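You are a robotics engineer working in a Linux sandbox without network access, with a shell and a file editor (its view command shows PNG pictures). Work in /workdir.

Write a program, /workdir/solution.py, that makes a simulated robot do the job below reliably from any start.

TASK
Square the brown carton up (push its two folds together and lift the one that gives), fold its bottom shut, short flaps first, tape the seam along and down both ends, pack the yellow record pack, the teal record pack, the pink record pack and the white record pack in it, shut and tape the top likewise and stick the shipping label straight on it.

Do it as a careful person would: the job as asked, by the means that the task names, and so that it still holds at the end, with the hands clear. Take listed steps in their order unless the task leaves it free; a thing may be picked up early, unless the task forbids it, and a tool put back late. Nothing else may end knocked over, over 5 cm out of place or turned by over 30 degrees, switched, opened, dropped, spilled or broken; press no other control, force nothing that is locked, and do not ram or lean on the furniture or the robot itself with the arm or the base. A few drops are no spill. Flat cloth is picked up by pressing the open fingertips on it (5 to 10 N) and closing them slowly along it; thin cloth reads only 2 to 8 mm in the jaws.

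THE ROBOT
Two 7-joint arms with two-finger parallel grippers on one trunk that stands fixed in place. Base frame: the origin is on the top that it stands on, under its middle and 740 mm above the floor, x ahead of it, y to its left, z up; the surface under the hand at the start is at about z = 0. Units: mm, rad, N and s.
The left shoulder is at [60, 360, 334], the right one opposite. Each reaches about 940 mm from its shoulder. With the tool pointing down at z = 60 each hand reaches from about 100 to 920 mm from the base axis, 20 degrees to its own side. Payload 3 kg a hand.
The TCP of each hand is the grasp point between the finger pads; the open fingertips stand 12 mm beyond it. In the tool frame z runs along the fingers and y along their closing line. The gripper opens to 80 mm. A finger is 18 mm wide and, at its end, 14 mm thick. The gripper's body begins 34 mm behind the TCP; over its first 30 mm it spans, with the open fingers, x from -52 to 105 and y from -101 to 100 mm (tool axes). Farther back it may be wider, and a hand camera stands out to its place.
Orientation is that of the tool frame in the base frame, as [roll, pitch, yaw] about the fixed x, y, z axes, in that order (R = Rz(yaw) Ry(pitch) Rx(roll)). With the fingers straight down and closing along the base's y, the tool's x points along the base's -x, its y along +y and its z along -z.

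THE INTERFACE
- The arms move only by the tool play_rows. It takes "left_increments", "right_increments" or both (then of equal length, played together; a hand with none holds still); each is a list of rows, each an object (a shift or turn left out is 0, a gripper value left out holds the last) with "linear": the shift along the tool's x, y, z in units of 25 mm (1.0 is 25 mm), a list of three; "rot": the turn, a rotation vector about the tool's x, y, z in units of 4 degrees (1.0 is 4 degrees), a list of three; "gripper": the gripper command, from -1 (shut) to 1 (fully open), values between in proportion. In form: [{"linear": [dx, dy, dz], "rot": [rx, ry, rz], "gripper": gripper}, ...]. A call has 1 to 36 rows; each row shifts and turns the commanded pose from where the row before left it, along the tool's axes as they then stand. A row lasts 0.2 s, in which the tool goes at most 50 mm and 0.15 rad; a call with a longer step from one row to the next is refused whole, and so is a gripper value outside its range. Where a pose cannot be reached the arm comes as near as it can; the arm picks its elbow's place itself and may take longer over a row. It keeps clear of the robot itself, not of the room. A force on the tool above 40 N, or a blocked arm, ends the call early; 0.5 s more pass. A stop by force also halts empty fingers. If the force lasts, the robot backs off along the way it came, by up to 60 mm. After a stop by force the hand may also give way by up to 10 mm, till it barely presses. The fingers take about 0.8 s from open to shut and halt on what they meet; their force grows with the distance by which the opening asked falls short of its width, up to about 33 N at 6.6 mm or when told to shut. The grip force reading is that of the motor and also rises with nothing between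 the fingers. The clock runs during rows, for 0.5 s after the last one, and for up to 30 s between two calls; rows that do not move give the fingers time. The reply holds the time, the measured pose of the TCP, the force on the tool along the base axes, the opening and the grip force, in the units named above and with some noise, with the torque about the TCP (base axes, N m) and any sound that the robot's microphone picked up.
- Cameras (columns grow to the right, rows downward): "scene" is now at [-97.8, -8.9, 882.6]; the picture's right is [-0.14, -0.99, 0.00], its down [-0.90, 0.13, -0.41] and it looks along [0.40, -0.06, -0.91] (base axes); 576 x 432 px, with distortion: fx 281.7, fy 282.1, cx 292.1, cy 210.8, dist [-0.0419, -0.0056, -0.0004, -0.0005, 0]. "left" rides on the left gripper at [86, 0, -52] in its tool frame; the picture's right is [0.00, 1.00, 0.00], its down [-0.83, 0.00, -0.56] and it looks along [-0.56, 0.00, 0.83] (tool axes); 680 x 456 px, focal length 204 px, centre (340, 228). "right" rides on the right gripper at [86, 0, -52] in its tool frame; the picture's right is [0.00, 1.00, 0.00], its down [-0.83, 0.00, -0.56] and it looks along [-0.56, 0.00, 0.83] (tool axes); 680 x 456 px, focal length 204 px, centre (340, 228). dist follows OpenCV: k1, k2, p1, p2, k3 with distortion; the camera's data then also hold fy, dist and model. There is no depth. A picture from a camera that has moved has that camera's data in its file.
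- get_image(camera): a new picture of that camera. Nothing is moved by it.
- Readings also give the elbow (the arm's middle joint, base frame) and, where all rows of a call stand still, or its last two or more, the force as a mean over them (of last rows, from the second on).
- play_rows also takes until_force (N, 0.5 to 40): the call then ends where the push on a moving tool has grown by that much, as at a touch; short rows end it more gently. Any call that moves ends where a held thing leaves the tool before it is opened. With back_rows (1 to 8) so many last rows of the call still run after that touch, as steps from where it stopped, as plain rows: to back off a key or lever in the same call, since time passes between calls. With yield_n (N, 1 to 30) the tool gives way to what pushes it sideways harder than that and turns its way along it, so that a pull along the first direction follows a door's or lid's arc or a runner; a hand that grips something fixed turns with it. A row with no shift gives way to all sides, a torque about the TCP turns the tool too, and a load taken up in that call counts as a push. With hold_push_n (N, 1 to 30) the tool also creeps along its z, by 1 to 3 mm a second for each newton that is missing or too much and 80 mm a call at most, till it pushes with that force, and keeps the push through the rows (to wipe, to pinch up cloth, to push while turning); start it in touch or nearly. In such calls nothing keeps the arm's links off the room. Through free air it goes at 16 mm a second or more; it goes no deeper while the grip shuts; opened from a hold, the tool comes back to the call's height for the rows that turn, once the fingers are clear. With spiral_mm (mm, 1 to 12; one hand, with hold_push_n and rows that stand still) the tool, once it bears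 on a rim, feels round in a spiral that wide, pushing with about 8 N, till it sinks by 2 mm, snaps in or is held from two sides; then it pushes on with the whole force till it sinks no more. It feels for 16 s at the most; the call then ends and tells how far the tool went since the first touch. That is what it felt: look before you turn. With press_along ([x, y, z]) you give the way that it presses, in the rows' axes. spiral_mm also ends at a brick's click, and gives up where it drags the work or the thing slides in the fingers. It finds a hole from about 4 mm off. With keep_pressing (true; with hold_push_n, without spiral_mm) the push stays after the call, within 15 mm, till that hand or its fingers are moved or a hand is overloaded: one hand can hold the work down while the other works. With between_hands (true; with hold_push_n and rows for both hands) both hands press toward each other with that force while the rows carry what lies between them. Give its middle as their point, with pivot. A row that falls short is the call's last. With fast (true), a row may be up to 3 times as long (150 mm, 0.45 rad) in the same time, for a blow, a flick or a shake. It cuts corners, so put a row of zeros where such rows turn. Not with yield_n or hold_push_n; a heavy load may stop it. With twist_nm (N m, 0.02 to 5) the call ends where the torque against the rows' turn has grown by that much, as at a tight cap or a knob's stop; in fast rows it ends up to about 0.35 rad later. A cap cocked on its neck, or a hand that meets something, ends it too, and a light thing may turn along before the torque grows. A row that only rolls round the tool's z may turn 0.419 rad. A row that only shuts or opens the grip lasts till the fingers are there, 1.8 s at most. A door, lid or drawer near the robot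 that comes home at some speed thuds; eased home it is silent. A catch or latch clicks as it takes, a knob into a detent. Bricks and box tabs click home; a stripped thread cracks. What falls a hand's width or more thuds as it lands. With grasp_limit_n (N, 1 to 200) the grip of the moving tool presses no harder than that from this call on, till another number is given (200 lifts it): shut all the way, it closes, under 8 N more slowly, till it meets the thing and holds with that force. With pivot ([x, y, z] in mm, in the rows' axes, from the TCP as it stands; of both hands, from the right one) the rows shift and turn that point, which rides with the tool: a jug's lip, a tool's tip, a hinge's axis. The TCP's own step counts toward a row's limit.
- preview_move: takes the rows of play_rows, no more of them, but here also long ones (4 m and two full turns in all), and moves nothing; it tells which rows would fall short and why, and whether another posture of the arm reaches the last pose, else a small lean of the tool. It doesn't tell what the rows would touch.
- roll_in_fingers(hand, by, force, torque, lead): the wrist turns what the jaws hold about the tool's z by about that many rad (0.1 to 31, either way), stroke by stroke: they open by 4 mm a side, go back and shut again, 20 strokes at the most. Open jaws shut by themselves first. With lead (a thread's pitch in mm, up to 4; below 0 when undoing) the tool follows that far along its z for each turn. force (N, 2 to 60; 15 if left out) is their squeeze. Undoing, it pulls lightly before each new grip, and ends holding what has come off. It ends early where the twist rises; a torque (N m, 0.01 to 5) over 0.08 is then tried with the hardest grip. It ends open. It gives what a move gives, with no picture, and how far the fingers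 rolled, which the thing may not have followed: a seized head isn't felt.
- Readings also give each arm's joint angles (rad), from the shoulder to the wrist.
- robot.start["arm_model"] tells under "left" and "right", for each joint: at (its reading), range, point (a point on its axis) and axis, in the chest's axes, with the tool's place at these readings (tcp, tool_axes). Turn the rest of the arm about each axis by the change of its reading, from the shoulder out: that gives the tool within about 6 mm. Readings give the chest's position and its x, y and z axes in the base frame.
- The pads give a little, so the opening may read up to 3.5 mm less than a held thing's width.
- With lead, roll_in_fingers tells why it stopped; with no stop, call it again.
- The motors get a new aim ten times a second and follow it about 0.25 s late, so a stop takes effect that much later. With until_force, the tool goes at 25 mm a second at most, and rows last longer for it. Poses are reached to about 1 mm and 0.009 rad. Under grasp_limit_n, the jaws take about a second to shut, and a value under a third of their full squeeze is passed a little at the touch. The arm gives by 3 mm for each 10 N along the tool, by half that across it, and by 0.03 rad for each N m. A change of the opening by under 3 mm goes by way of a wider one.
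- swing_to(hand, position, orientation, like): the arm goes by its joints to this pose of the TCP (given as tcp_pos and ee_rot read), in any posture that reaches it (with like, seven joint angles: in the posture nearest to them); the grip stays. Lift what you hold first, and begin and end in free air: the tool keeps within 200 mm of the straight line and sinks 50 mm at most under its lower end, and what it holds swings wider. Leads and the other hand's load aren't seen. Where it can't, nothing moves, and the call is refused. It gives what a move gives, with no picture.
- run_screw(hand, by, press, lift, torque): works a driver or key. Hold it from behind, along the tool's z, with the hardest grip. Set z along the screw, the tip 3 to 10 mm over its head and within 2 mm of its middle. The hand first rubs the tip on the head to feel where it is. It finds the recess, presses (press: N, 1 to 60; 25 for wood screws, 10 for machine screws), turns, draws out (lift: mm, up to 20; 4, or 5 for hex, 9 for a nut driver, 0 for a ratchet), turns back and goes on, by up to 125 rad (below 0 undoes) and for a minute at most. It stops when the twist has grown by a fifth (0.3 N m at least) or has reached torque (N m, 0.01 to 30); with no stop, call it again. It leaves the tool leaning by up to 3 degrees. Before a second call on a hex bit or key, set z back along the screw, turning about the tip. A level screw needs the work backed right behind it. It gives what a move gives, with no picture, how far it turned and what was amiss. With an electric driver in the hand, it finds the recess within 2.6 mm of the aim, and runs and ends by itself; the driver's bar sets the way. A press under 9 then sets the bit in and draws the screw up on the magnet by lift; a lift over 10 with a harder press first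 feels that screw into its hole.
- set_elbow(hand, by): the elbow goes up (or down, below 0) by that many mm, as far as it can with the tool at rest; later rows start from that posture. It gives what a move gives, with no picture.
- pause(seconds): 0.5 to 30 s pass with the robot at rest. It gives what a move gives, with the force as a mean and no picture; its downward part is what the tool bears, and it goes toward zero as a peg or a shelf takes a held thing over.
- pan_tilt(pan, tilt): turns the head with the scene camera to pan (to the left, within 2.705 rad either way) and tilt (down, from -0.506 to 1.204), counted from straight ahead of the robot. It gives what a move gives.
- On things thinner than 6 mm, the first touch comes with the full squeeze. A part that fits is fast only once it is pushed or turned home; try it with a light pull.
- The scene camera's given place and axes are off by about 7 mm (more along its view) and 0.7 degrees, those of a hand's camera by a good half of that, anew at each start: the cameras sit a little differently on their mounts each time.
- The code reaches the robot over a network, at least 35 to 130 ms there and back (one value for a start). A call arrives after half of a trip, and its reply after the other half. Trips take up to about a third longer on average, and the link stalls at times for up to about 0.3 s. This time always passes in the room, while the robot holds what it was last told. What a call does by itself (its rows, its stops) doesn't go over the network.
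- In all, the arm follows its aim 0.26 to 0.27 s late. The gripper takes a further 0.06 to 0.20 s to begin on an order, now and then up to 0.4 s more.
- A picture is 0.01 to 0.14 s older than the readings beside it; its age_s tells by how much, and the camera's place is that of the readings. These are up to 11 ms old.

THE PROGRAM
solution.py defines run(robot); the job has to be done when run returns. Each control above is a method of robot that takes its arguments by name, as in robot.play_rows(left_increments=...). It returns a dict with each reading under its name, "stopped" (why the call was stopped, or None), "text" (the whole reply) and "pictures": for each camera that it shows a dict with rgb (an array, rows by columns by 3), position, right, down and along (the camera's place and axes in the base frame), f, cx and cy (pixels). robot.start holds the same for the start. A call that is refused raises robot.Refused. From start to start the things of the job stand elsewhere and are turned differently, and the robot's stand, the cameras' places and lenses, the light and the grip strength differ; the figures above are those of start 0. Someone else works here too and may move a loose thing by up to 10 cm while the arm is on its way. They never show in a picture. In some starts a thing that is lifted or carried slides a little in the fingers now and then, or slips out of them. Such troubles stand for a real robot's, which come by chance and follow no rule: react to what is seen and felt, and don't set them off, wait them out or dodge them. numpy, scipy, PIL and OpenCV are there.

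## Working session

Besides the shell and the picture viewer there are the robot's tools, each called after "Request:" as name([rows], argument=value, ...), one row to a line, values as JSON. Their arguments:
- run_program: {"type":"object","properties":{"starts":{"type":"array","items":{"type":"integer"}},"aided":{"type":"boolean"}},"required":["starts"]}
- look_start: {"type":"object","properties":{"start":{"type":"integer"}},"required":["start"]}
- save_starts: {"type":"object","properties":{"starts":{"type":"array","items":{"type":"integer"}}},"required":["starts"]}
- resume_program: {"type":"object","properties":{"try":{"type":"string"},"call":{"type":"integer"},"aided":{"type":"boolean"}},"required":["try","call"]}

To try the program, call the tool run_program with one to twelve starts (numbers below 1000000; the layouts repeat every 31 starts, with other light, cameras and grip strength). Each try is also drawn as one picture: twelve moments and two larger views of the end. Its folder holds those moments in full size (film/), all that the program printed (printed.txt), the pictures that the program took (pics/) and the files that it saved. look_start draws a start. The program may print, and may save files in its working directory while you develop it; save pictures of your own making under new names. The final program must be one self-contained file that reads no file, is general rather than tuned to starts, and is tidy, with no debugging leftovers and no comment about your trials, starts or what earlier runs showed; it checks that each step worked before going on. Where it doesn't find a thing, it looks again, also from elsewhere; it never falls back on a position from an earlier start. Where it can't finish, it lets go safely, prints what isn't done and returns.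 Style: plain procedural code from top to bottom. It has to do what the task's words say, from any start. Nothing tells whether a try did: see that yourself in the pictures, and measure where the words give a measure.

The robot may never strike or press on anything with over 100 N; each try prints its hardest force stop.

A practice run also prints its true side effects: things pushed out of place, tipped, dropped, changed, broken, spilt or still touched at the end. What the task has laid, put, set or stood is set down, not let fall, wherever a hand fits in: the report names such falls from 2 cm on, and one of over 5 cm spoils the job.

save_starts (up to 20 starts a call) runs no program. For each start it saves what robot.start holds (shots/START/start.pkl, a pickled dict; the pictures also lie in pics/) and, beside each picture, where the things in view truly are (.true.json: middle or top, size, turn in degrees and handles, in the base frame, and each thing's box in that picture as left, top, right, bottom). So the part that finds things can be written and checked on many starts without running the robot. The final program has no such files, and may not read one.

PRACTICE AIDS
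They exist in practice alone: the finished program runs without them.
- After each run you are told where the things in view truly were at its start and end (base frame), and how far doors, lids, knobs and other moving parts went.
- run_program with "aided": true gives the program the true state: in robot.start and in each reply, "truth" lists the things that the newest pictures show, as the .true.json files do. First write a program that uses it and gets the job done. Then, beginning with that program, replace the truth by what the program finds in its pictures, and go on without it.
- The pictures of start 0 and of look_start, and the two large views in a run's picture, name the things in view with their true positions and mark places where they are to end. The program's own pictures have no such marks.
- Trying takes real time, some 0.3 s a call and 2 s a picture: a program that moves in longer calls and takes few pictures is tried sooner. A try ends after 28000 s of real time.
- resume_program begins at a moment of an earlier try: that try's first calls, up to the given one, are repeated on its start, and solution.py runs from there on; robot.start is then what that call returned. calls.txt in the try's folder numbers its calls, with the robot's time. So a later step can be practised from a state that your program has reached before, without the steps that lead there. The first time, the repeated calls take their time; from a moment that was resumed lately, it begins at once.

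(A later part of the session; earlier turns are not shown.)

```bash
cd /workdir; tail -45 src/d_job.py; cat src/z_dev.py; ls runs | tail -5; grep ^TX runs/089*/log.txt; cat runs/089*/printed.txt | tail; ls runs/089*
```

```text
    todo += [('standing the %s pack aside' % name, park, (name,)) for name in reversed(PACKS)]
    todo += [('squaring the carton up', square, ()),
             ('standing it up', stand_up, ()),
             ('shutting and taping the bottom', seal, ()),
             ('laying the tape gun down', put_gun_handy, ()),
             ('turning the carton over', turn_over, ()),
             ('opening the top', splay, ())]
    for name, (slot, lean) in zip(PACKS, SLOTS):
        todo += [('packing the %s pack' % name, stow, (name, slot, lean)), ('checking it', check_pack, (name, slot))]
    return todo + [('shutting and taping the top', seal, ()),
                   ('laying the tape gun aside', put_gun_aside, ()),
                   ('taking the label', take_label, ()),
                   ('laying it on the carton', lay_label, ()),
                   ('wiping it down', wipe_label, ()),
                   ('putting the tape gun back', put_gun_back, ())]


def attempt(what, step, arguments):
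    """Does a step, with a fresh look after each mishap, and tells whether it worked."""
    troubles = Trouble, STATE['robot'].Refused
    for again in range(8):
        try:
            if again:
                look_again()
            step(*arguments)
            return True
        except troubles as trouble:
            print('Trouble in %s: %s' % (what, trouble))
        with suppress(*troubles):
            retreat()
    return False


def run(robot):
    STATE.update(robot=robot, readings=robot.start)
    AIM.update({hand: measured(hand) for hand in (L, R)})
    todo, undone = job(), []
    for k, (what, step, arguments) in enumerate(todo):
        if attempt(what, step, arguments):
            continue
        if step is not put_gun_aside or LOAD:
            undone = [what for what, _, _ in todo[k:]]
            break
    if undone:
        print('Not done:', '; '.join(undone))


import sys, pickle, traceback, time
np.set_printoptions(precision=1, suppress=True, linewidth=200)
DEV = dict(n=0, truth={}, fresh={}, was={})
def log(*a):
    with open('log.txt', 'a') as f: print(*a, file=f)
def where():
    out = []; f = sys._getframe(1)
    while f:
        n = f.f_code.co_name
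        if f.f_globals.get('DEV') is DEV and n not in ('where', 'command', 'play', 'go', 'shift', 'run', 'look', 'dev_look', 'swing', 'take_best', 'travel', '<genexpr>', '<listcomp>', '<module>', 'part', 'seal', 'stayed'):
            out.append(n + ('.' + f.f_locals['name'] if isinstance(f.f_locals.get('name'), str) and n in ('shut', 'park', 'stow') else ''))
        f = f.f_back
    return '/'.join(out[::-1])
def keep(r):
    DEV['n'] += 1; DEV['fresh'] = {t['name']: t for t in r.get('truth', [])}; DEV['truth'].update(DEV['fresh']); out = []
    for n, t in sorted(DEV['fresh'].items()):
        if 'now' in t:
            if abs(t['now'] - DEV['was'].get(n, 0)) > 2.5: DEV['was'][n] = t['now']; out.append('%s=%.0f' % (''.join(w[0] for w in n.split()[2:]).replace('tf', 'T').replace('bf', 'B'), t['now']))
        elif n in ('brown carton inside', 'leaflet', 'label feeder') or n.split()[0] in THINGS or n.split()[-1] in THINGS:
            c = vec(*t.get('centre', t.get('top')), 2 * t['yaw'])
            if np.abs(c - DEV['was'].setdefault(n, c)).max() > 3: DEV['was'][n] = c; out.append('%s(%d,%d,%d y%d)' % ('box' if 'carton' in n else n.split()[0].upper(), *c[:3], t['yaw']))
    return ' '.join(out)
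def true_upright(T, z):
    s = 1 if z < 250 else -1; A = []; B = []
    for side, o, d in (('front', s, 91.5), ('back', -s, 91.5), ('left', 1j, 107), ('right', -1j, 107)):
        for part in (' wall', ' top flap', ' bottom flap'):
            t = T.get(('brown carton ' + side + part).replace(' front wall', ''))
            if t: A.append(o * (d - (0 if part == ' wall' else 45 * sin(t['now'])))); B.append(complex(*t['centre'][:2]))
    A, B = np.array(A), np.array(B)
    if len(A) < 2 or A.std() < 35: return
    w = np.sum((B - B.mean()) * (A - A.mean()).conj()); w /= abs(w); c = B.mean() - w * A.mean(); u = -1j * w
    return vec(c.real, c.imag, z), vec(u.real, u.imag, 0)
def dev_look(c):
    r = STATE['robot'].get_image(camera=c); s = keep(r); pic = r['pictures'][c]
    if s: log('#%d look' % DEV['n'], s)
    pickle.dump(dict(cam=c, tag=where(), pic=dict(pic, rgb=cv2.imencode('.png', pic['rgb'])[1]), truth=DEV['fresh'], known=DEV['truth'], things=THINGS, places=PLACES, mounts=MOUNTS, load=LOAD, aim=AIM, state={k: v for k, v in STATE.items() if k not in ('robot', 'readings')}, r={k: v for k, v in STATE['readings'].items() if k not in ('pictures', 'truth')}), open('rec_%03d.pkl' % DEV['n'], 'wb'))
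    return prepared(c, pic)
if '_t' not in globals():
    def look(*cameras): return [dev_look(c) for c in cameras]
    _locate, _share_of = locate, share_of
    def locate(name, *a, **k):
        b = _locate(name, *a, **k); log('    see#%d' % DEV['n'], name, b['pose'][0][:2].round(), '%.0f' % azimuth(b['pose'][1][:, 0]), 'sh%.0f' % (100 * b['share']), b['values'].round()); return b
    def share_of(c, *a):
        v = _share_of(c, *a); log('    share#%d' % DEV['n'], c, '%.2f' % v); return 1 if DEV.get('lenient') else v
KNOWN = ['stops so far', 'stopped', 'text', 'time_s', 'chest position', 'chest axes', 'head pan, tilt', 'truth', 'pictures'] + [h + k for h in (L, R) for k in ('_tcp_pos', '_ee_rot', '_ft_force', '_wrist_torque', '_width', '_grasp_force', '_joint angles', '_elbow', '_mean force')]
_command = command
def command(name, **a):
    sw = name == 'swing_to' and [where(), a['hand'], joints(a['hand']).tolist(), np.round(a['like'], 3).tolist(), joints(other(a['hand'])).tolist(), STATE['readings']['time_s'] + time.process_time() - DEV.get('cpu', 0)]
    try: return _command(name, **a)
    except STATE['robot'].Refused as e: log('  REFUSED', where(), e); a = None; raise
    finally:
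        DEV['cpu'] = time.process_time()
        if sw:
            with open('swings.txt', 'a') as f: f.write(repr(sw + [STATE['readings']['time_s'], a and joints(sw[1]).tolist()]) + '\n')
        if a:
            r = STATE['readings']; s = keep(r)
            hs = [h for h in (L, R) if h + '_increments' in a]
            extra = {k[:70]: str(r[k])[:40] for k in r if k not in KNOWN and 'allow' not in k and not k.startswith('stopped')}
            stop = r['stopped'] and ('touch' if "row's line" in r['stopped'] else 'STOP ' + r['stopped'][:110])
            if name == 'swing_to' and np.abs(joints(a['hand']) - a['like']).max() > .25: extra['MISSED'] = (joints(a['hand']) - a['like']).round(1).tolist()
            if hs or extra or stop or s:
                log('#%d %d %s' % (DEV['n'], r['time_s'], where()), *['%s(%.0f,%.0f,%.0f) F(%d,%d,%d) w%.0f' % (h[0], *measured(h)[0], *force(h).round(), width(h)) for h in hs], s, stop or '', extra or '')
_take_best = take_best
def take_best(options, work):
    c = min(o[0] for o in options)
    if c > .5: log('  COST %.2f' % c, where())
    return _take_best(options, work)
_run = run
def print(*a, file=None, _p=print):
    _p(*a, file=file)
    if not file: log('PRINT', *a)
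def run(robot):
    keep(robot.start); DEV['n'] = 0
    try: _run(robot)
    except Exception: log(traceback.format_exc()[-900:])
    look(SCENE); log('END cpu %.0f' % time.process_time())
087_start207
087_start208
087_start209
088_start161
089_start161
TX (-128, -60, 2) roller -128.8 -59.4 F -0.1 -0.0 0.0 M -0.09 w21.8 gun[1. 0. 1.] box2,2,-0 
TX (-112, -60, 2) roller -117.4 -59.4 F -2.9 0.1 0.2 M 0.48 w22.0 gun[1. 0. 1.] box2,2,-0 
TX (-112, -60, 2) roller -116.5 -59.5 F -3.4 -0.1 -0.1 M 0.58 w22.0 gun[-0.  1.  1.] box2,2,-0 
TX (-112, -60, 2) roller -115.8 -60.2 F -4.4 0.3 0.7 M 0.62 w22.0 gun[-0.  0.  0.] box2,2,-0 rip
TX (-110, -45, 2) roller -114.8 -46.4 F -4.3 -0.1 0.5 M 0.63 w22.0 gun[-0.  1.  0.] box2,2,-0 
TX (-110, -30, 2) roller -114.1 -30.7 F -3.9 -0.6 -0.7 M 0.65 w22.1 gun[0. 1. 1.] box2,2,-0 rip
TX (-110, -15, 2) roller -113.1 -15.4 F -3.3 -0.1 -0.2 M 0.58 w22.2 gun[-0.  1. -0.] box2,2,-0 rip
TX (-110, -4, 2) roller -112.3 -4.3 F -4.1 0.5 0.7 M 0.68 w22.3 gun[-0.  2.  0.] box2,2,-0 
TX (-109, 5, 2) roller -110.3 4.7 F -1.7 -0.1 2.2 M 0.21 w22.3 gun[0. 1. 0.] box2,2,-0 
TX (-88, 9, 0) roller -86.7 12.4 F -0.6 0.3 9.9 M -0.18 w22.2 gun[1. 0. 0.] box2,2,-0 rip
TX (-88, 9, 0) roller -86.3 12.7 F -0.3 -0.1 4.7 M -0.22 w22.2 gun[1. 1. 0.] box2,2,-0 
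TX (-54, 9, 11) roller -55.0 12.7 F -0.5 -0.2 4.1 M -0.04 w22.2 gun[1. 0. 0.] box2,2,-0 rip, rip
TX (-20, 9, 22) roller -18.6 12.3 F -0.2 -0.6 3.4 M -0.07 w22.2 gun[0. 0. 0.] box2,2,-0 
TX (20, 9, 32) roller 18.3 12.2 F -0.8 -0.3 4.7 M 0.12 w22.2 gun[ 1. -0.  0.] box2,2,-0 rip, rip
TX (60, 9, 42) roller 59.5 12.0 F 0.5 0.2 2.8 M -0.01 w22.2 gun[0. 1. 1.] box2,2,-0 rip
TX (85, 9, 48) roller 84.2 11.6 F -1.3 -0.8 4.3 M 0.30 w22.2 gun[ 0.  0. -0.] box2,2,-0 rip
TX (104, 9, 52) roller 103.4 11.6 F 0.3 0.9 3.9 M 0.22 w22.2 gun[ 1.  0. -0.] box2,2,-0 rip
TX (124, -9, 68) roller 124.9 -10.2 F -0.0 -0.0 0.2 M -0.32 w22.2 gun[1. 0. 0.] box2,2,-0 
TX (120, -10, 68) roller 122.4 -11.3 F 4.3 0.2 0.4 M -0.64 w22.2 gun[ 1. -0.  0.] box2,2,-0 rip
TX (120, -10, 68) roller 121.5 -11.8 F 4.0 0.2 0.4 M -0.68 w22.1 gun[ 0. -0.  0.] box2,2,0 
TX (120, -25, 68) roller 120.9 -26.0 F 3.5 -0.6 -0.5 M -0.64 w22.2 gun[ 1. -1.  0.] box1,2,0 rip
TX (120, -40, 68) roller 120.5 -42.2 F 3.2 -0.0 -0.1 M -0.65 w22.5 gun[ 1. -1.  0.] box1,2,0 rip
TX (120, -50, 68) roller 120.2 -51.0 F 4.0 -0.3 1.7 M -0.65 w22.5 gun[ 1. -1.  0.] box1,2,0 
TX (120, -62, 68) roller 119.4 -63.9 F 3.0 0.3 -0.1 M -0.60 w22.5 gun[ 1. -1.  0.] box1,2,0 
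TX (117, -62, 51) roller 116.2 -62.2 F 0.5 0.0 0.4 M -0.34 w23.0 gun[ 1. -2.  0.] box1,2,0 
TX (117, -62, 47) roller 115.9 -62.2 F 1.8 -0.3 0.1 M -0.55 w23.0 gun[ 1. -2. -0.] box1,2,0 
TX (117, -62, 45) roller 115.8 -62.2 F 1.3 -0.0 0.4 M -0.44 w23.0 gun[ 2. -2. -0.] box1,2,0 
TX (117, -62, 43) roller 116.5 -62.2 F 4.8 0.4 2.7 M -0.49 w23.0 gun[ 2. -2. -0.] box1,2,0 
TX (117, -62, 41) roller 118.9 -62.1 F 7.6 -0.0 3.8 M -0.71 w23.0 gun[ 2. -1.  0.] box1,3,0 
TX (170, 0, 45) roller 167.8 -0.3 F -0.1 -0.2 0.5 M -0.28 w22.6 gun[ 2. -1.  0.] box1,2,0 
calls.txt
film
film.png
log.txt
pics
printed.txt
rec_216.pkl
rec_252.pkl
solution.py
```

```bash
cd /workdir; cat src/b_arm.py
```

```text
# ---------------------------------------------------------------- the arms: postures and swings

LOWEST = vec(-2.862, -1.728, -2.862, 0.105, -2.862, -0.576, -3.648)
HIGHEST = vec(2.862, 1.728, 2.862, 3.037, 2.862, 3.124, 2.077)
EASY = vec(0, 0, 0, 2.3, 0, 1.2, -0.8)
ASIDE = {L: vec(-2.1, 0.25, 0.7, 1.9, -0.2, 1.1, -0.6), R: vec(0.15, -0.3, -1.6, 2.1, -0.3, 1.1, -0.6)}
SHOULDER = {L: vec(60, 360, 334), R: vec(60, -360, 334)}
FOOT = {hand: box((-40, SHOULDER[hand][1], 15), (220, 190, 30)) for hand in (L, R)}
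SIGN = {L: -1, R: 1}
UPPER_ARM, FOREARM, WRIST = vec(82.5, 0, 316), vec(-82.5, 0, 384), vec(-88, 0, 207)
FIXED = [box((0, 0, 450), (50, 50, 900)), box((0, 0, 25), (110, 110, 50)), box((0, 0, 75), (190, 46, 30)),
         box((300, -150, -20), (900, 1600, 40))]  # the head's post, its foot, its bracket and the table


def ball_rows(*strings):
    """Balls (link, x, y, z, radius) from strings of them (link, first centre, last centre, radius, count)."""
    return np.array([(link, *centre, radius) for link, first, last, radius, count in strings
                     for centre in np.linspace(first, last, count)])


BODY = ball_rows(
    (6, (0, 47, 3), (0, 56, -30), 9, 3), (6, (0, -47, 3), (0, -56, -30), 9, 3),
    (6, (0, -82, -54), (0, 82, -54), 21, 7), (6, (0, -80, -90), (0, 80, -90), 22, 5), (6, (0, 0, -85), 0, 32, 1),
    (6, (-36, 0, -65), 0, 21, 1), (6, (93, 0, -66), 0, 20, 1), (6, (60, 0, -87), 0, 8, 1),
    (6, (-45, 45, -138), 0, 24, 1), (6, (0, 0, -135), (0, 0, -255), 46, 4),
    (4, (0, -5, 0), (0, 75, 0), 50, 3), (4, (0, 85, -50), (0, 60, -160), 32, 3),
    (4, (0, 0, -200), (0, 0, -310), 56, 3), (3, (0, -55, 0), (0, 55, 0), 58, 3),
    (2, (0, 0, 250), (0, 0, 90), 58, 3), (0, (0, -65, 0), (0, 65, 0), 60, 3), (0, (0, 0, -100), (0, 0, -300), 62, 4))
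AT_PALM, AT_WRIST, AT_FOREARM, AT_UPPER_ARM, AT_SHOULDER, AT_BASE = 6, 27, 30, 39, 42, 45  # where parts begin in BODY


def about_z(angle):
    c, s, o = np.cos(angle), np.sin(angle), np.zeros_like(angle)
    return np.stack([c, -s, o, s, c, o, o, o, o + 1], -1).reshape(np.shape(angle) + (3, 3))


def about_y(angle):
    c, s, o = np.cos(angle), np.sin(angle), np.zeros_like(angle)
    return np.stack([c, o, s, o, o + 1, o, -s, o, c], -1).reshape(np.shape(angle) + (3, 3))


def links(hand, q):
    """Origins and axes of the seven links in the postures q; the last link is the tool."""
    axes = [np.eye(3)]
    for k in range(7):
        axes.append(axes[-1] @ (about_y(q[..., k]) if k % 2 else about_z(SIGN[hand] * q[..., k])))
    elbow = SHOULDER[hand] + axes[3] @ UPPER_ARM
    wrist = elbow + axes[4] @ FOREARM
    shoulder = np.broadcast_to(SHOULDER[hand], elbow.shape)
    origins = [shoulder, shoulder, shoulder, elbow, wrist, wrist, wrist + axes[6] @ WRIST]
    return np.stack(origins, -2), np.stack(axes[1:], -3)


def tool(hand, q):
    origins, axes = links(hand, q)
    return origins[..., 6, :], axes[..., 6, :, :]


def balls(hand, q, body=BODY):
    origins, axes = links(hand, q)
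    k = body[:, 0].astype(int)
    return origins[..., k, :] + (axes[..., k, :, :] @ body[:, 1:4, None])[..., 0], body[:, 4]


def opened(opening):
    """The arm's balls with the fingers opened so wide."""
    body = BODY.copy()
    body[:AT_PALM, 2] -= np.sign(body[:AT_PALM, 2]) * (40 - opening / 2)
    return body


def postures(hand, pose):
    """Postures, all somewhat different, that put the tool in this pose."""
    q7 = np.linspace(LOWEST[6], HIGHEST[6], 230)
    flange = pose[1] @ about_z(-SIGN[hand] * q7)
    back = np.einsum('nji,nj->ni', flange, SHOULDER[hand] - pose[0] + flange @ WRIST)
    a, b = length(UPPER_ARM), length(FOREARM)
    found = []
    with np.errstate(invalid='ignore'):
        q4 = np.arccos((length(back) ** 2 - a * a - b * b) / (2 * a * b)) + np.arccos(UPPER_ARM @ FOREARM / (a * b))
        folded = -FOREARM - about_y(-q4) @ UPPER_ARM
        for wrist_side in (1, -1):
            q6 = wrist_side * np.arccos(folded[:, 2] / length(back[:, ::2])) - np.arctan2(back[:, 0], back[:, 2])
            q6 = wrapped(q6 - 1.3, 2 * np.pi) + 1.3
            turned = np.einsum('nij,nj->ni', about_y(q6), back)
            q5 = wrapped(np.arctan2(0, folded[:, 0]) - np.arctan2(turned[:, 1], turned[:, 0]), 2 * np.pi)
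            upper = flange @ about_y(-q6) @ about_z(-q5) @ about_y(-q4)
            for side in (1, -1):
                q1 = np.arctan2(side * upper[:, 1, 2], side * upper[:, 0, 2])
                q2 = side * np.arccos(np.clip(upper[:, 2, 2], -1, 1))
                q3 = np.arctan2(side * upper[:, 2, 1], -side * upper[:, 2, 0])
                found.append(np.stack([SIGN[hand] * q1, q2, SIGN[hand] * q3, q4, SIGN[hand] * q5, q6, q7], 1))
    found = np.vstack(found)
    kept = np.empty((0, 7))
    for q in found[((found > LOWEST + 0.02) & (found < HIGHEST - 0.02)).all(1)]:
        if (np.abs(kept - q).max(1) > 0.12).all():
            kept = np.vstack([kept, q])
    return kept


def trace(hand, starts, way):
    """The postures (step, start, joint) through which the arm follows the way, moving its joints the least."""
    result = [np.atleast_2d(starts)]
    for p, wanted in in_step({hand: way}, 25, 0.12)[hand][1:]:
        q = result[-1]
        for _ in range(3):
            origins, axes = links(hand, q)
            spins = np.where(np.arange(7)[:, None] % 2, axes[..., 1], SIGN[hand] * axes[..., 2])
            jacobian = np.concatenate([np.cross(spins, origins[:, 6:] - origins) / 1000, spins], -1)
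            error = np.hstack([(p - origins[:, 6]) / 1000, np.cross(axes[:, 6], wanted, axis=-2).sum(-1) / 2])
            normal = jacobian.swapaxes(1, 2) @ jacobian + 1e-5 * np.eye(6)
            q = q + (jacobian @ np.linalg.solve(normal, error[..., None]))[..., 0]
        result.append(q)
    return np.array(result)


def room():
    return FIXED + list(THINGS.values())


def from_itself(centres, radii):
    """How near the hand, with what it carries, comes to its own arm."""
    near, far = AT_FOREARM - len(BODY), AT_UPPER_ARM - len(BODY)
    return apart(centres[..., :near, :], radii[:near], centres[..., far:, :], radii[far:])


def strain(hand, traced, work=(), alone=False):
    """For each start of a trace, how near it comes to joint limits and to things (1 is about touching).

    The hand and wrist may enter the boxes in work.  If alone, the other arm counts only with its base.
    """
    slack = np.minimum(traced - LOWEST, HIGHEST - traced).min((0, 2)).clip(-1)
    slack[np.abs(np.diff(traced, axis=0, prepend=traced[:1])).max((0, 2)) > 0.5] = -1
    beside = slack.clip(-0.2) + np.abs(traced[0] - traced[0, :, None]).max(-1)  # the arm may take a neighbour's course
    slack = np.minimum(slack, beside.min(1))
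    c, r = balls(hand, traced)
    c2, r2 = balls(other(hand), joints(other(hand)), BODY[AT_BASE if alone else AT_PALM:])

    def nearest(first, last, blocks):
        return [gap(c[..., first:last, :], r[first:last], block).min((0, 2)) for block in blocks]

    def from_mate(first, last):
        return [apart(c[..., first:last, :], r[first:last], c2, r2).min(0)]

    others = [block for block in room() if not any(block is entered for entered in work)]
    palm = np.min(nearest(AT_PALM, AT_WRIST, others) + from_mate(AT_PALM, AT_WRIST), 0)
    arm = np.min(nearest(AT_WRIST, AT_BASE, others) + from_mate(AT_WRIST, AT_BASE)
                 + nearest(AT_FOREARM + 3, AT_BASE, work), 0)
    own = from_itself(c, r).min(0)
    inward = (SIGN[hand] * (links(hand, traced)[0][..., 3, 1] - SHOULDER[hand][1])).max(0)
    stretch = 0.55 - traced[..., 3].min(0).clip(0)
    return (np.exp(-palm / 3) + np.exp(-slack / 0.04) + np.exp(-arm / 12) + np.exp(-own / 12) + np.exp(stretch / 0.08)
            + ((inward - 60).clip(0) / 400) ** 2 + 0.03 * length(traced[0] - EASY))


def ranked(hand, way, work=(), alone=False):
    """(strain, posture) for the postures in which the way can be begun, the best one first."""
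    starts = postures(hand, way[0])
    if not len(starts):
        return [(np.inf, None)]
    costs = strain(hand, trace(hand, starts, way), work, alone)
    costs += (0.1 if hand in LOAD else 0.02) * length(starts - joints(hand))
    slant = np.abs(starts[:, 1])  # with the upper arm upright or low, a swing leaves the posture to chance
    costs += 0.2 * (slant < 0.15) + 0.1 * (slant - 0.9).clip(0) + 0.3 * (from_itself(*balls(hand, starts)) < 38)
    return [(costs[k], starts[k]) for k in np.argsort(costs)]


def clearance(hand, q, blocks):
    """How much room the arm and its load have in the postures q."""
    load = np.insert(LOAD.get(hand, np.empty((0, 4))), 0, 6, axis=1)
    c, r = balls(hand, q, np.vstack([load, BODY]))
    end = len(load) + AT_SHOULDER
    gaps = [gap(c[..., :end, :], r[:end], block).min(-1) for block in blocks]
    gaps.append(apart(c[..., :end, :], r[:end], *balls(other(hand), joints(other(hand)))) - 30)
    return np.min(gaps + [from_itself(c, r) - 15, 100 * q[..., 3] - 40], 0)


def load_place(hand, q):
    p, axes = tool(hand, q)
    return p + axes @ LOAD.get(hand, np.zeros((1, 4)))[:, :3].mean(0)


def detour(hand, before, tries, after, blocks, beeline):
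    """For each of the postures tried, how bad it is to pass through it between two others.

    A load might fall, so it should hang under the hand on a short, low way near the beeline.
    A swing may miss an awkward posture.
    """
    q = np.vstack([np.linspace(before, tries, 5), np.linspace(tries, after, 5)])
    p = load_place(hand, q)
    way = (length(np.diff(p, axis=0)) * (1 + p[1:, :, 2] / 300)).sum(0)
    astray = (length((p[:, :, None] - beeline)[..., :2]).min(-1) ** 2).mean(0) / 10
    upended = 1500 * (tool(hand, q)[1][..., 2, 2] + 0.3).clip(0).mean(0)
    awkward = ((0.45 - np.minimum(tries - LOWEST, HIGHEST - tries)).clip(0) ** 2).sum(1) * 10
    awkward += (np.abs(tries[:, 1]) - 0.7).clip(0) + np.exp(-clearance(hand, tries, blocks) / 40)
    return ((way + astray + upended if hand in LOAD else 0.4 * way) + 500 * awkward
            + 80 * (length(tries - before) ** 2 + length(tries - after) ** 2))


def route(hand, goal, blocks, seed):
    """Postures from the present one to the goal, with free straight moves of the joints between them."""
    start = joints(hand)
    ends = clearance(hand, np.array([start, goal]), blocks) - 3
    beeline = np.linspace(load_place(hand, start), load_place(hand, goal), 20)
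    rear = beeline[:, 0].min() - 80 if hand in LOAD else -np.inf  # a load stays in front, over the table
    random = np.random.default_rng(seed)

    def reach(a, b):
        q = np.linspace(a, b, int(np.abs(b - a).max() / 0.07) + 2)
        need = np.minimum(ends[0] + 25 * length(q - start), ends[1] + 25 * length(q - goal)).clip(max=35)
        for k in range(0, len(q), 12):
            part = q[k:k + 12]
            tight = (clearance(hand, part, blocks) < need[k:k + 12]) | (load_place(hand, part)[:, 0] < rear)
            if tight.any():
                return q[:k + np.argmax(tight)], False
        return q, True

    def shortened(path):
        short = [start]
        while len(path) > 1:
            path = path[next(k for k in range(len(path) - 1, 0, -1) if k == 1 or reach(path[0], path[k])[1]):]
            short.append(path[0])
        return short

    def grow(tree, q):
        branch = min(tree, key=lambda path: np.sum((path[-1] - q) ** 2))
        free, arrived = reach(branch[-1], q)
        tree += [branch + [k] for k in (free if arrived else free[:-2])[:0:-8][::-1]]
        return arrived

    def eased(path):
        path = [start] + [q for a, b in zip(path, path[1:])
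                          for q in np.linspace(a, b, int(length(b - a) / 1.6) + 2)[1:]]
        for scatter in np.linspace(0.25, 0.05, 16 if hand in LOAD else 6):
            for k in range(1, len(path) - 1):
                before, now, after = path[k - 1:k + 2]
                tries = np.vstack([now, random.normal(now, scatter, (80, 7))])
                best = np.argsort(detour(hand, before, tries, after, blocks, beeline))[:5]
                path[k] = next((tries[n] for n in best
                                if n == 0 or reach(tries[n], before)[1] and reach(tries[n], after)[1]), now)
        return path

    if reach(start, goal)[1]:
        return eased([start, goal])
    trees, found = [[[start]], [[goal]]], []
    for k in range(500):
        scatter = random.normal(0, min(0.3 + k / 60, 1.1), 7)
        grow(trees[k % 2], np.clip(start + (goal - start) * random.uniform() + scatter, LOWEST + 0.2, HIGHEST - 0.2))
        if grow(trees[1 - k % 2], trees[k % 2][-1][-1]):
            found.append(shortened(trees[0][-1] + trees[1][-1][-2::-1]))
            trees = [[[start]], [[goal]]]
        if found and k + 10 * len(found) > 50:
            break
    if not found:
        raise Trouble('there is no free way for the %s arm' % hand)
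    return eased(min(found, key=lambda path: length(np.diff(path, axis=0)).sum()))


def legs(hand, a, b):
    """The move from posture a to b, cut into swings in which the tool keeps near to a straight line."""
    p = tool(hand, np.linspace(a, b, 20))[0]
    if length(p - np.linspace(p[0], p[-1], 20)).max() < 160 and p[:, 2].min() > min(p[0, 2], p[-1, 2]) - 35:
        return [b]
    return legs(hand, a, (a + b) / 2) + legs(hand, (a + b) / 2, b)


def swing(hand, q, blocks, halvings=2):
    """Swings the arm into a posture and tells whether it got there.  A refused swing is halved, or done by rows."""
    pose = tool(hand, q)
    try:
        stopped = command('swing_to', hand=hand, position=pose[0].tolist(), like=q.tolist(),
                          orientation=Rotation.from_matrix(pose[1]).as_euler('xyz').tolist())
    except STATE['robot'].Refused:
        way = list(zip(*tool(hand, np.linspace(joints(hand), q, 6))))
        traced = trace(hand, joints(hand), way)[:, 0]
        free = clearance(hand, traced, blocks)
        within = np.all((traced > LOWEST + 0.02) & (traced < HIGHEST - 0.02))
        if not (within and np.abs(traced[-1] - q).max() < 0.25 and free.min() > min(25, free[0] - 5, free[-1] - 5)):
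            halves = (joints(hand) + q) / 2, q
            return halvings > 0 and all(swing(hand, half, blocks, halvings - 1) for half in halves)
        go(hand, *way[1:], stride=30, turn=0.1)
    else:
        if stopped:
            raise Trouble(stopped)
        AIM[hand] = pose if steps(pose, measured(hand), 6, 0.04) == 1 else measured(hand)
    return np.abs(joints(hand) - q).max() < 0.3


def travel(hand, goal, work=()):
    """Takes the arm to a posture, round everything that is in the way."""
    def roundabout(path):
        p = load_place(hand, np.vstack([np.linspace(a, b, 8) for a, b in zip(path, path[1:])]))
        return length(np.diff(p, axis=0)).sum() - length(p[-1] - p[0])

    blocks = room() + list(work)
    if np.abs(joints(hand) - goal).max() < 0.02:
        return
    for seed in range(0, 12, 4):
        path = route(hand, goal, blocks, seed)
        for more in range(seed + 1, seed + 4):
            if roundabout(path) > 500:
                with suppress(Trouble):
                    path = min(path, route(hand, goal, blocks, more), key=roundabout)
        if all(swing(hand, q, blocks) for a, b in zip(path, path[1:]) for q in legs(hand, a, b)):
            return
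    raise Trouble('the %s arm does not get into its posture' % hand)


def take_best(options, work):
    """Travels to the best of the options (strain, {hand: posture}, result) that can be reached; gives its result."""
    failed = []
    for cost, goals, result in sorted(options, key=lambda option: option[0]):
        if cost > 4 or len(failed) > 2:
            break
        if any(np.abs(goals[hand] - q).max() < 0.6 for hand, q in failed):
            continue
        try:
            for hand in sorted(goals, key=lambda hand: clearance(hand, goals[hand], []) < 10):
                travel(hand, goals[hand], work)
            return result
        except Slipped:
            raise
        except Trouble:
            failed.append((hand, goals[hand]))
    raise Trouble('no posture of the arms reaches there')


def hop(hand, *ways, work=(), alone=False):
    """Takes the arm to the beginning of the way that it can follow best, and tells which one that is."""
    return take_best([(cost, {hand: q}, k) for k, way in enumerate(ways)
                      for cost, q in ranked(hand, way, work, alone)], work)


def hop_both(ways, work=()):
    """Takes both arms to the beginnings of their ways, in postures in which they keep clear of each other."""
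    ways = in_step(ways)
    starts, costs, bodies = {}, {}, {}
    for hand in (L, R):
        good = ranked(hand, ways[hand], work, alone=True)
        if good[0][1] is None:
            raise Trouble('the %s arm does not reach there' % hand)
        good = good[:max(4, sum(cost < good[0][0] + 0.3 for cost, _ in good))]
        costs[hand], starts[hand] = zip(*good[::len(good) // 20 + 1])
        bodies[hand] = balls(hand, trace(hand, np.array(starts[hand]), ways[hand])[::2], BODY[AT_PALM:AT_SHOULDER])
    options = []
    for a, left in enumerate(starts[L]):
        gaps = apart(bodies[L][0][:, a, None], bodies[L][1], *bodies[R]).min(0)
        options += [(costs[L][a] + costs[R][b] + np.exp(-gaps[b] / 10), {L: left, R: right}, None)
                    for b, right in enumerate(starts[R])]
    take_best(options, work)
```

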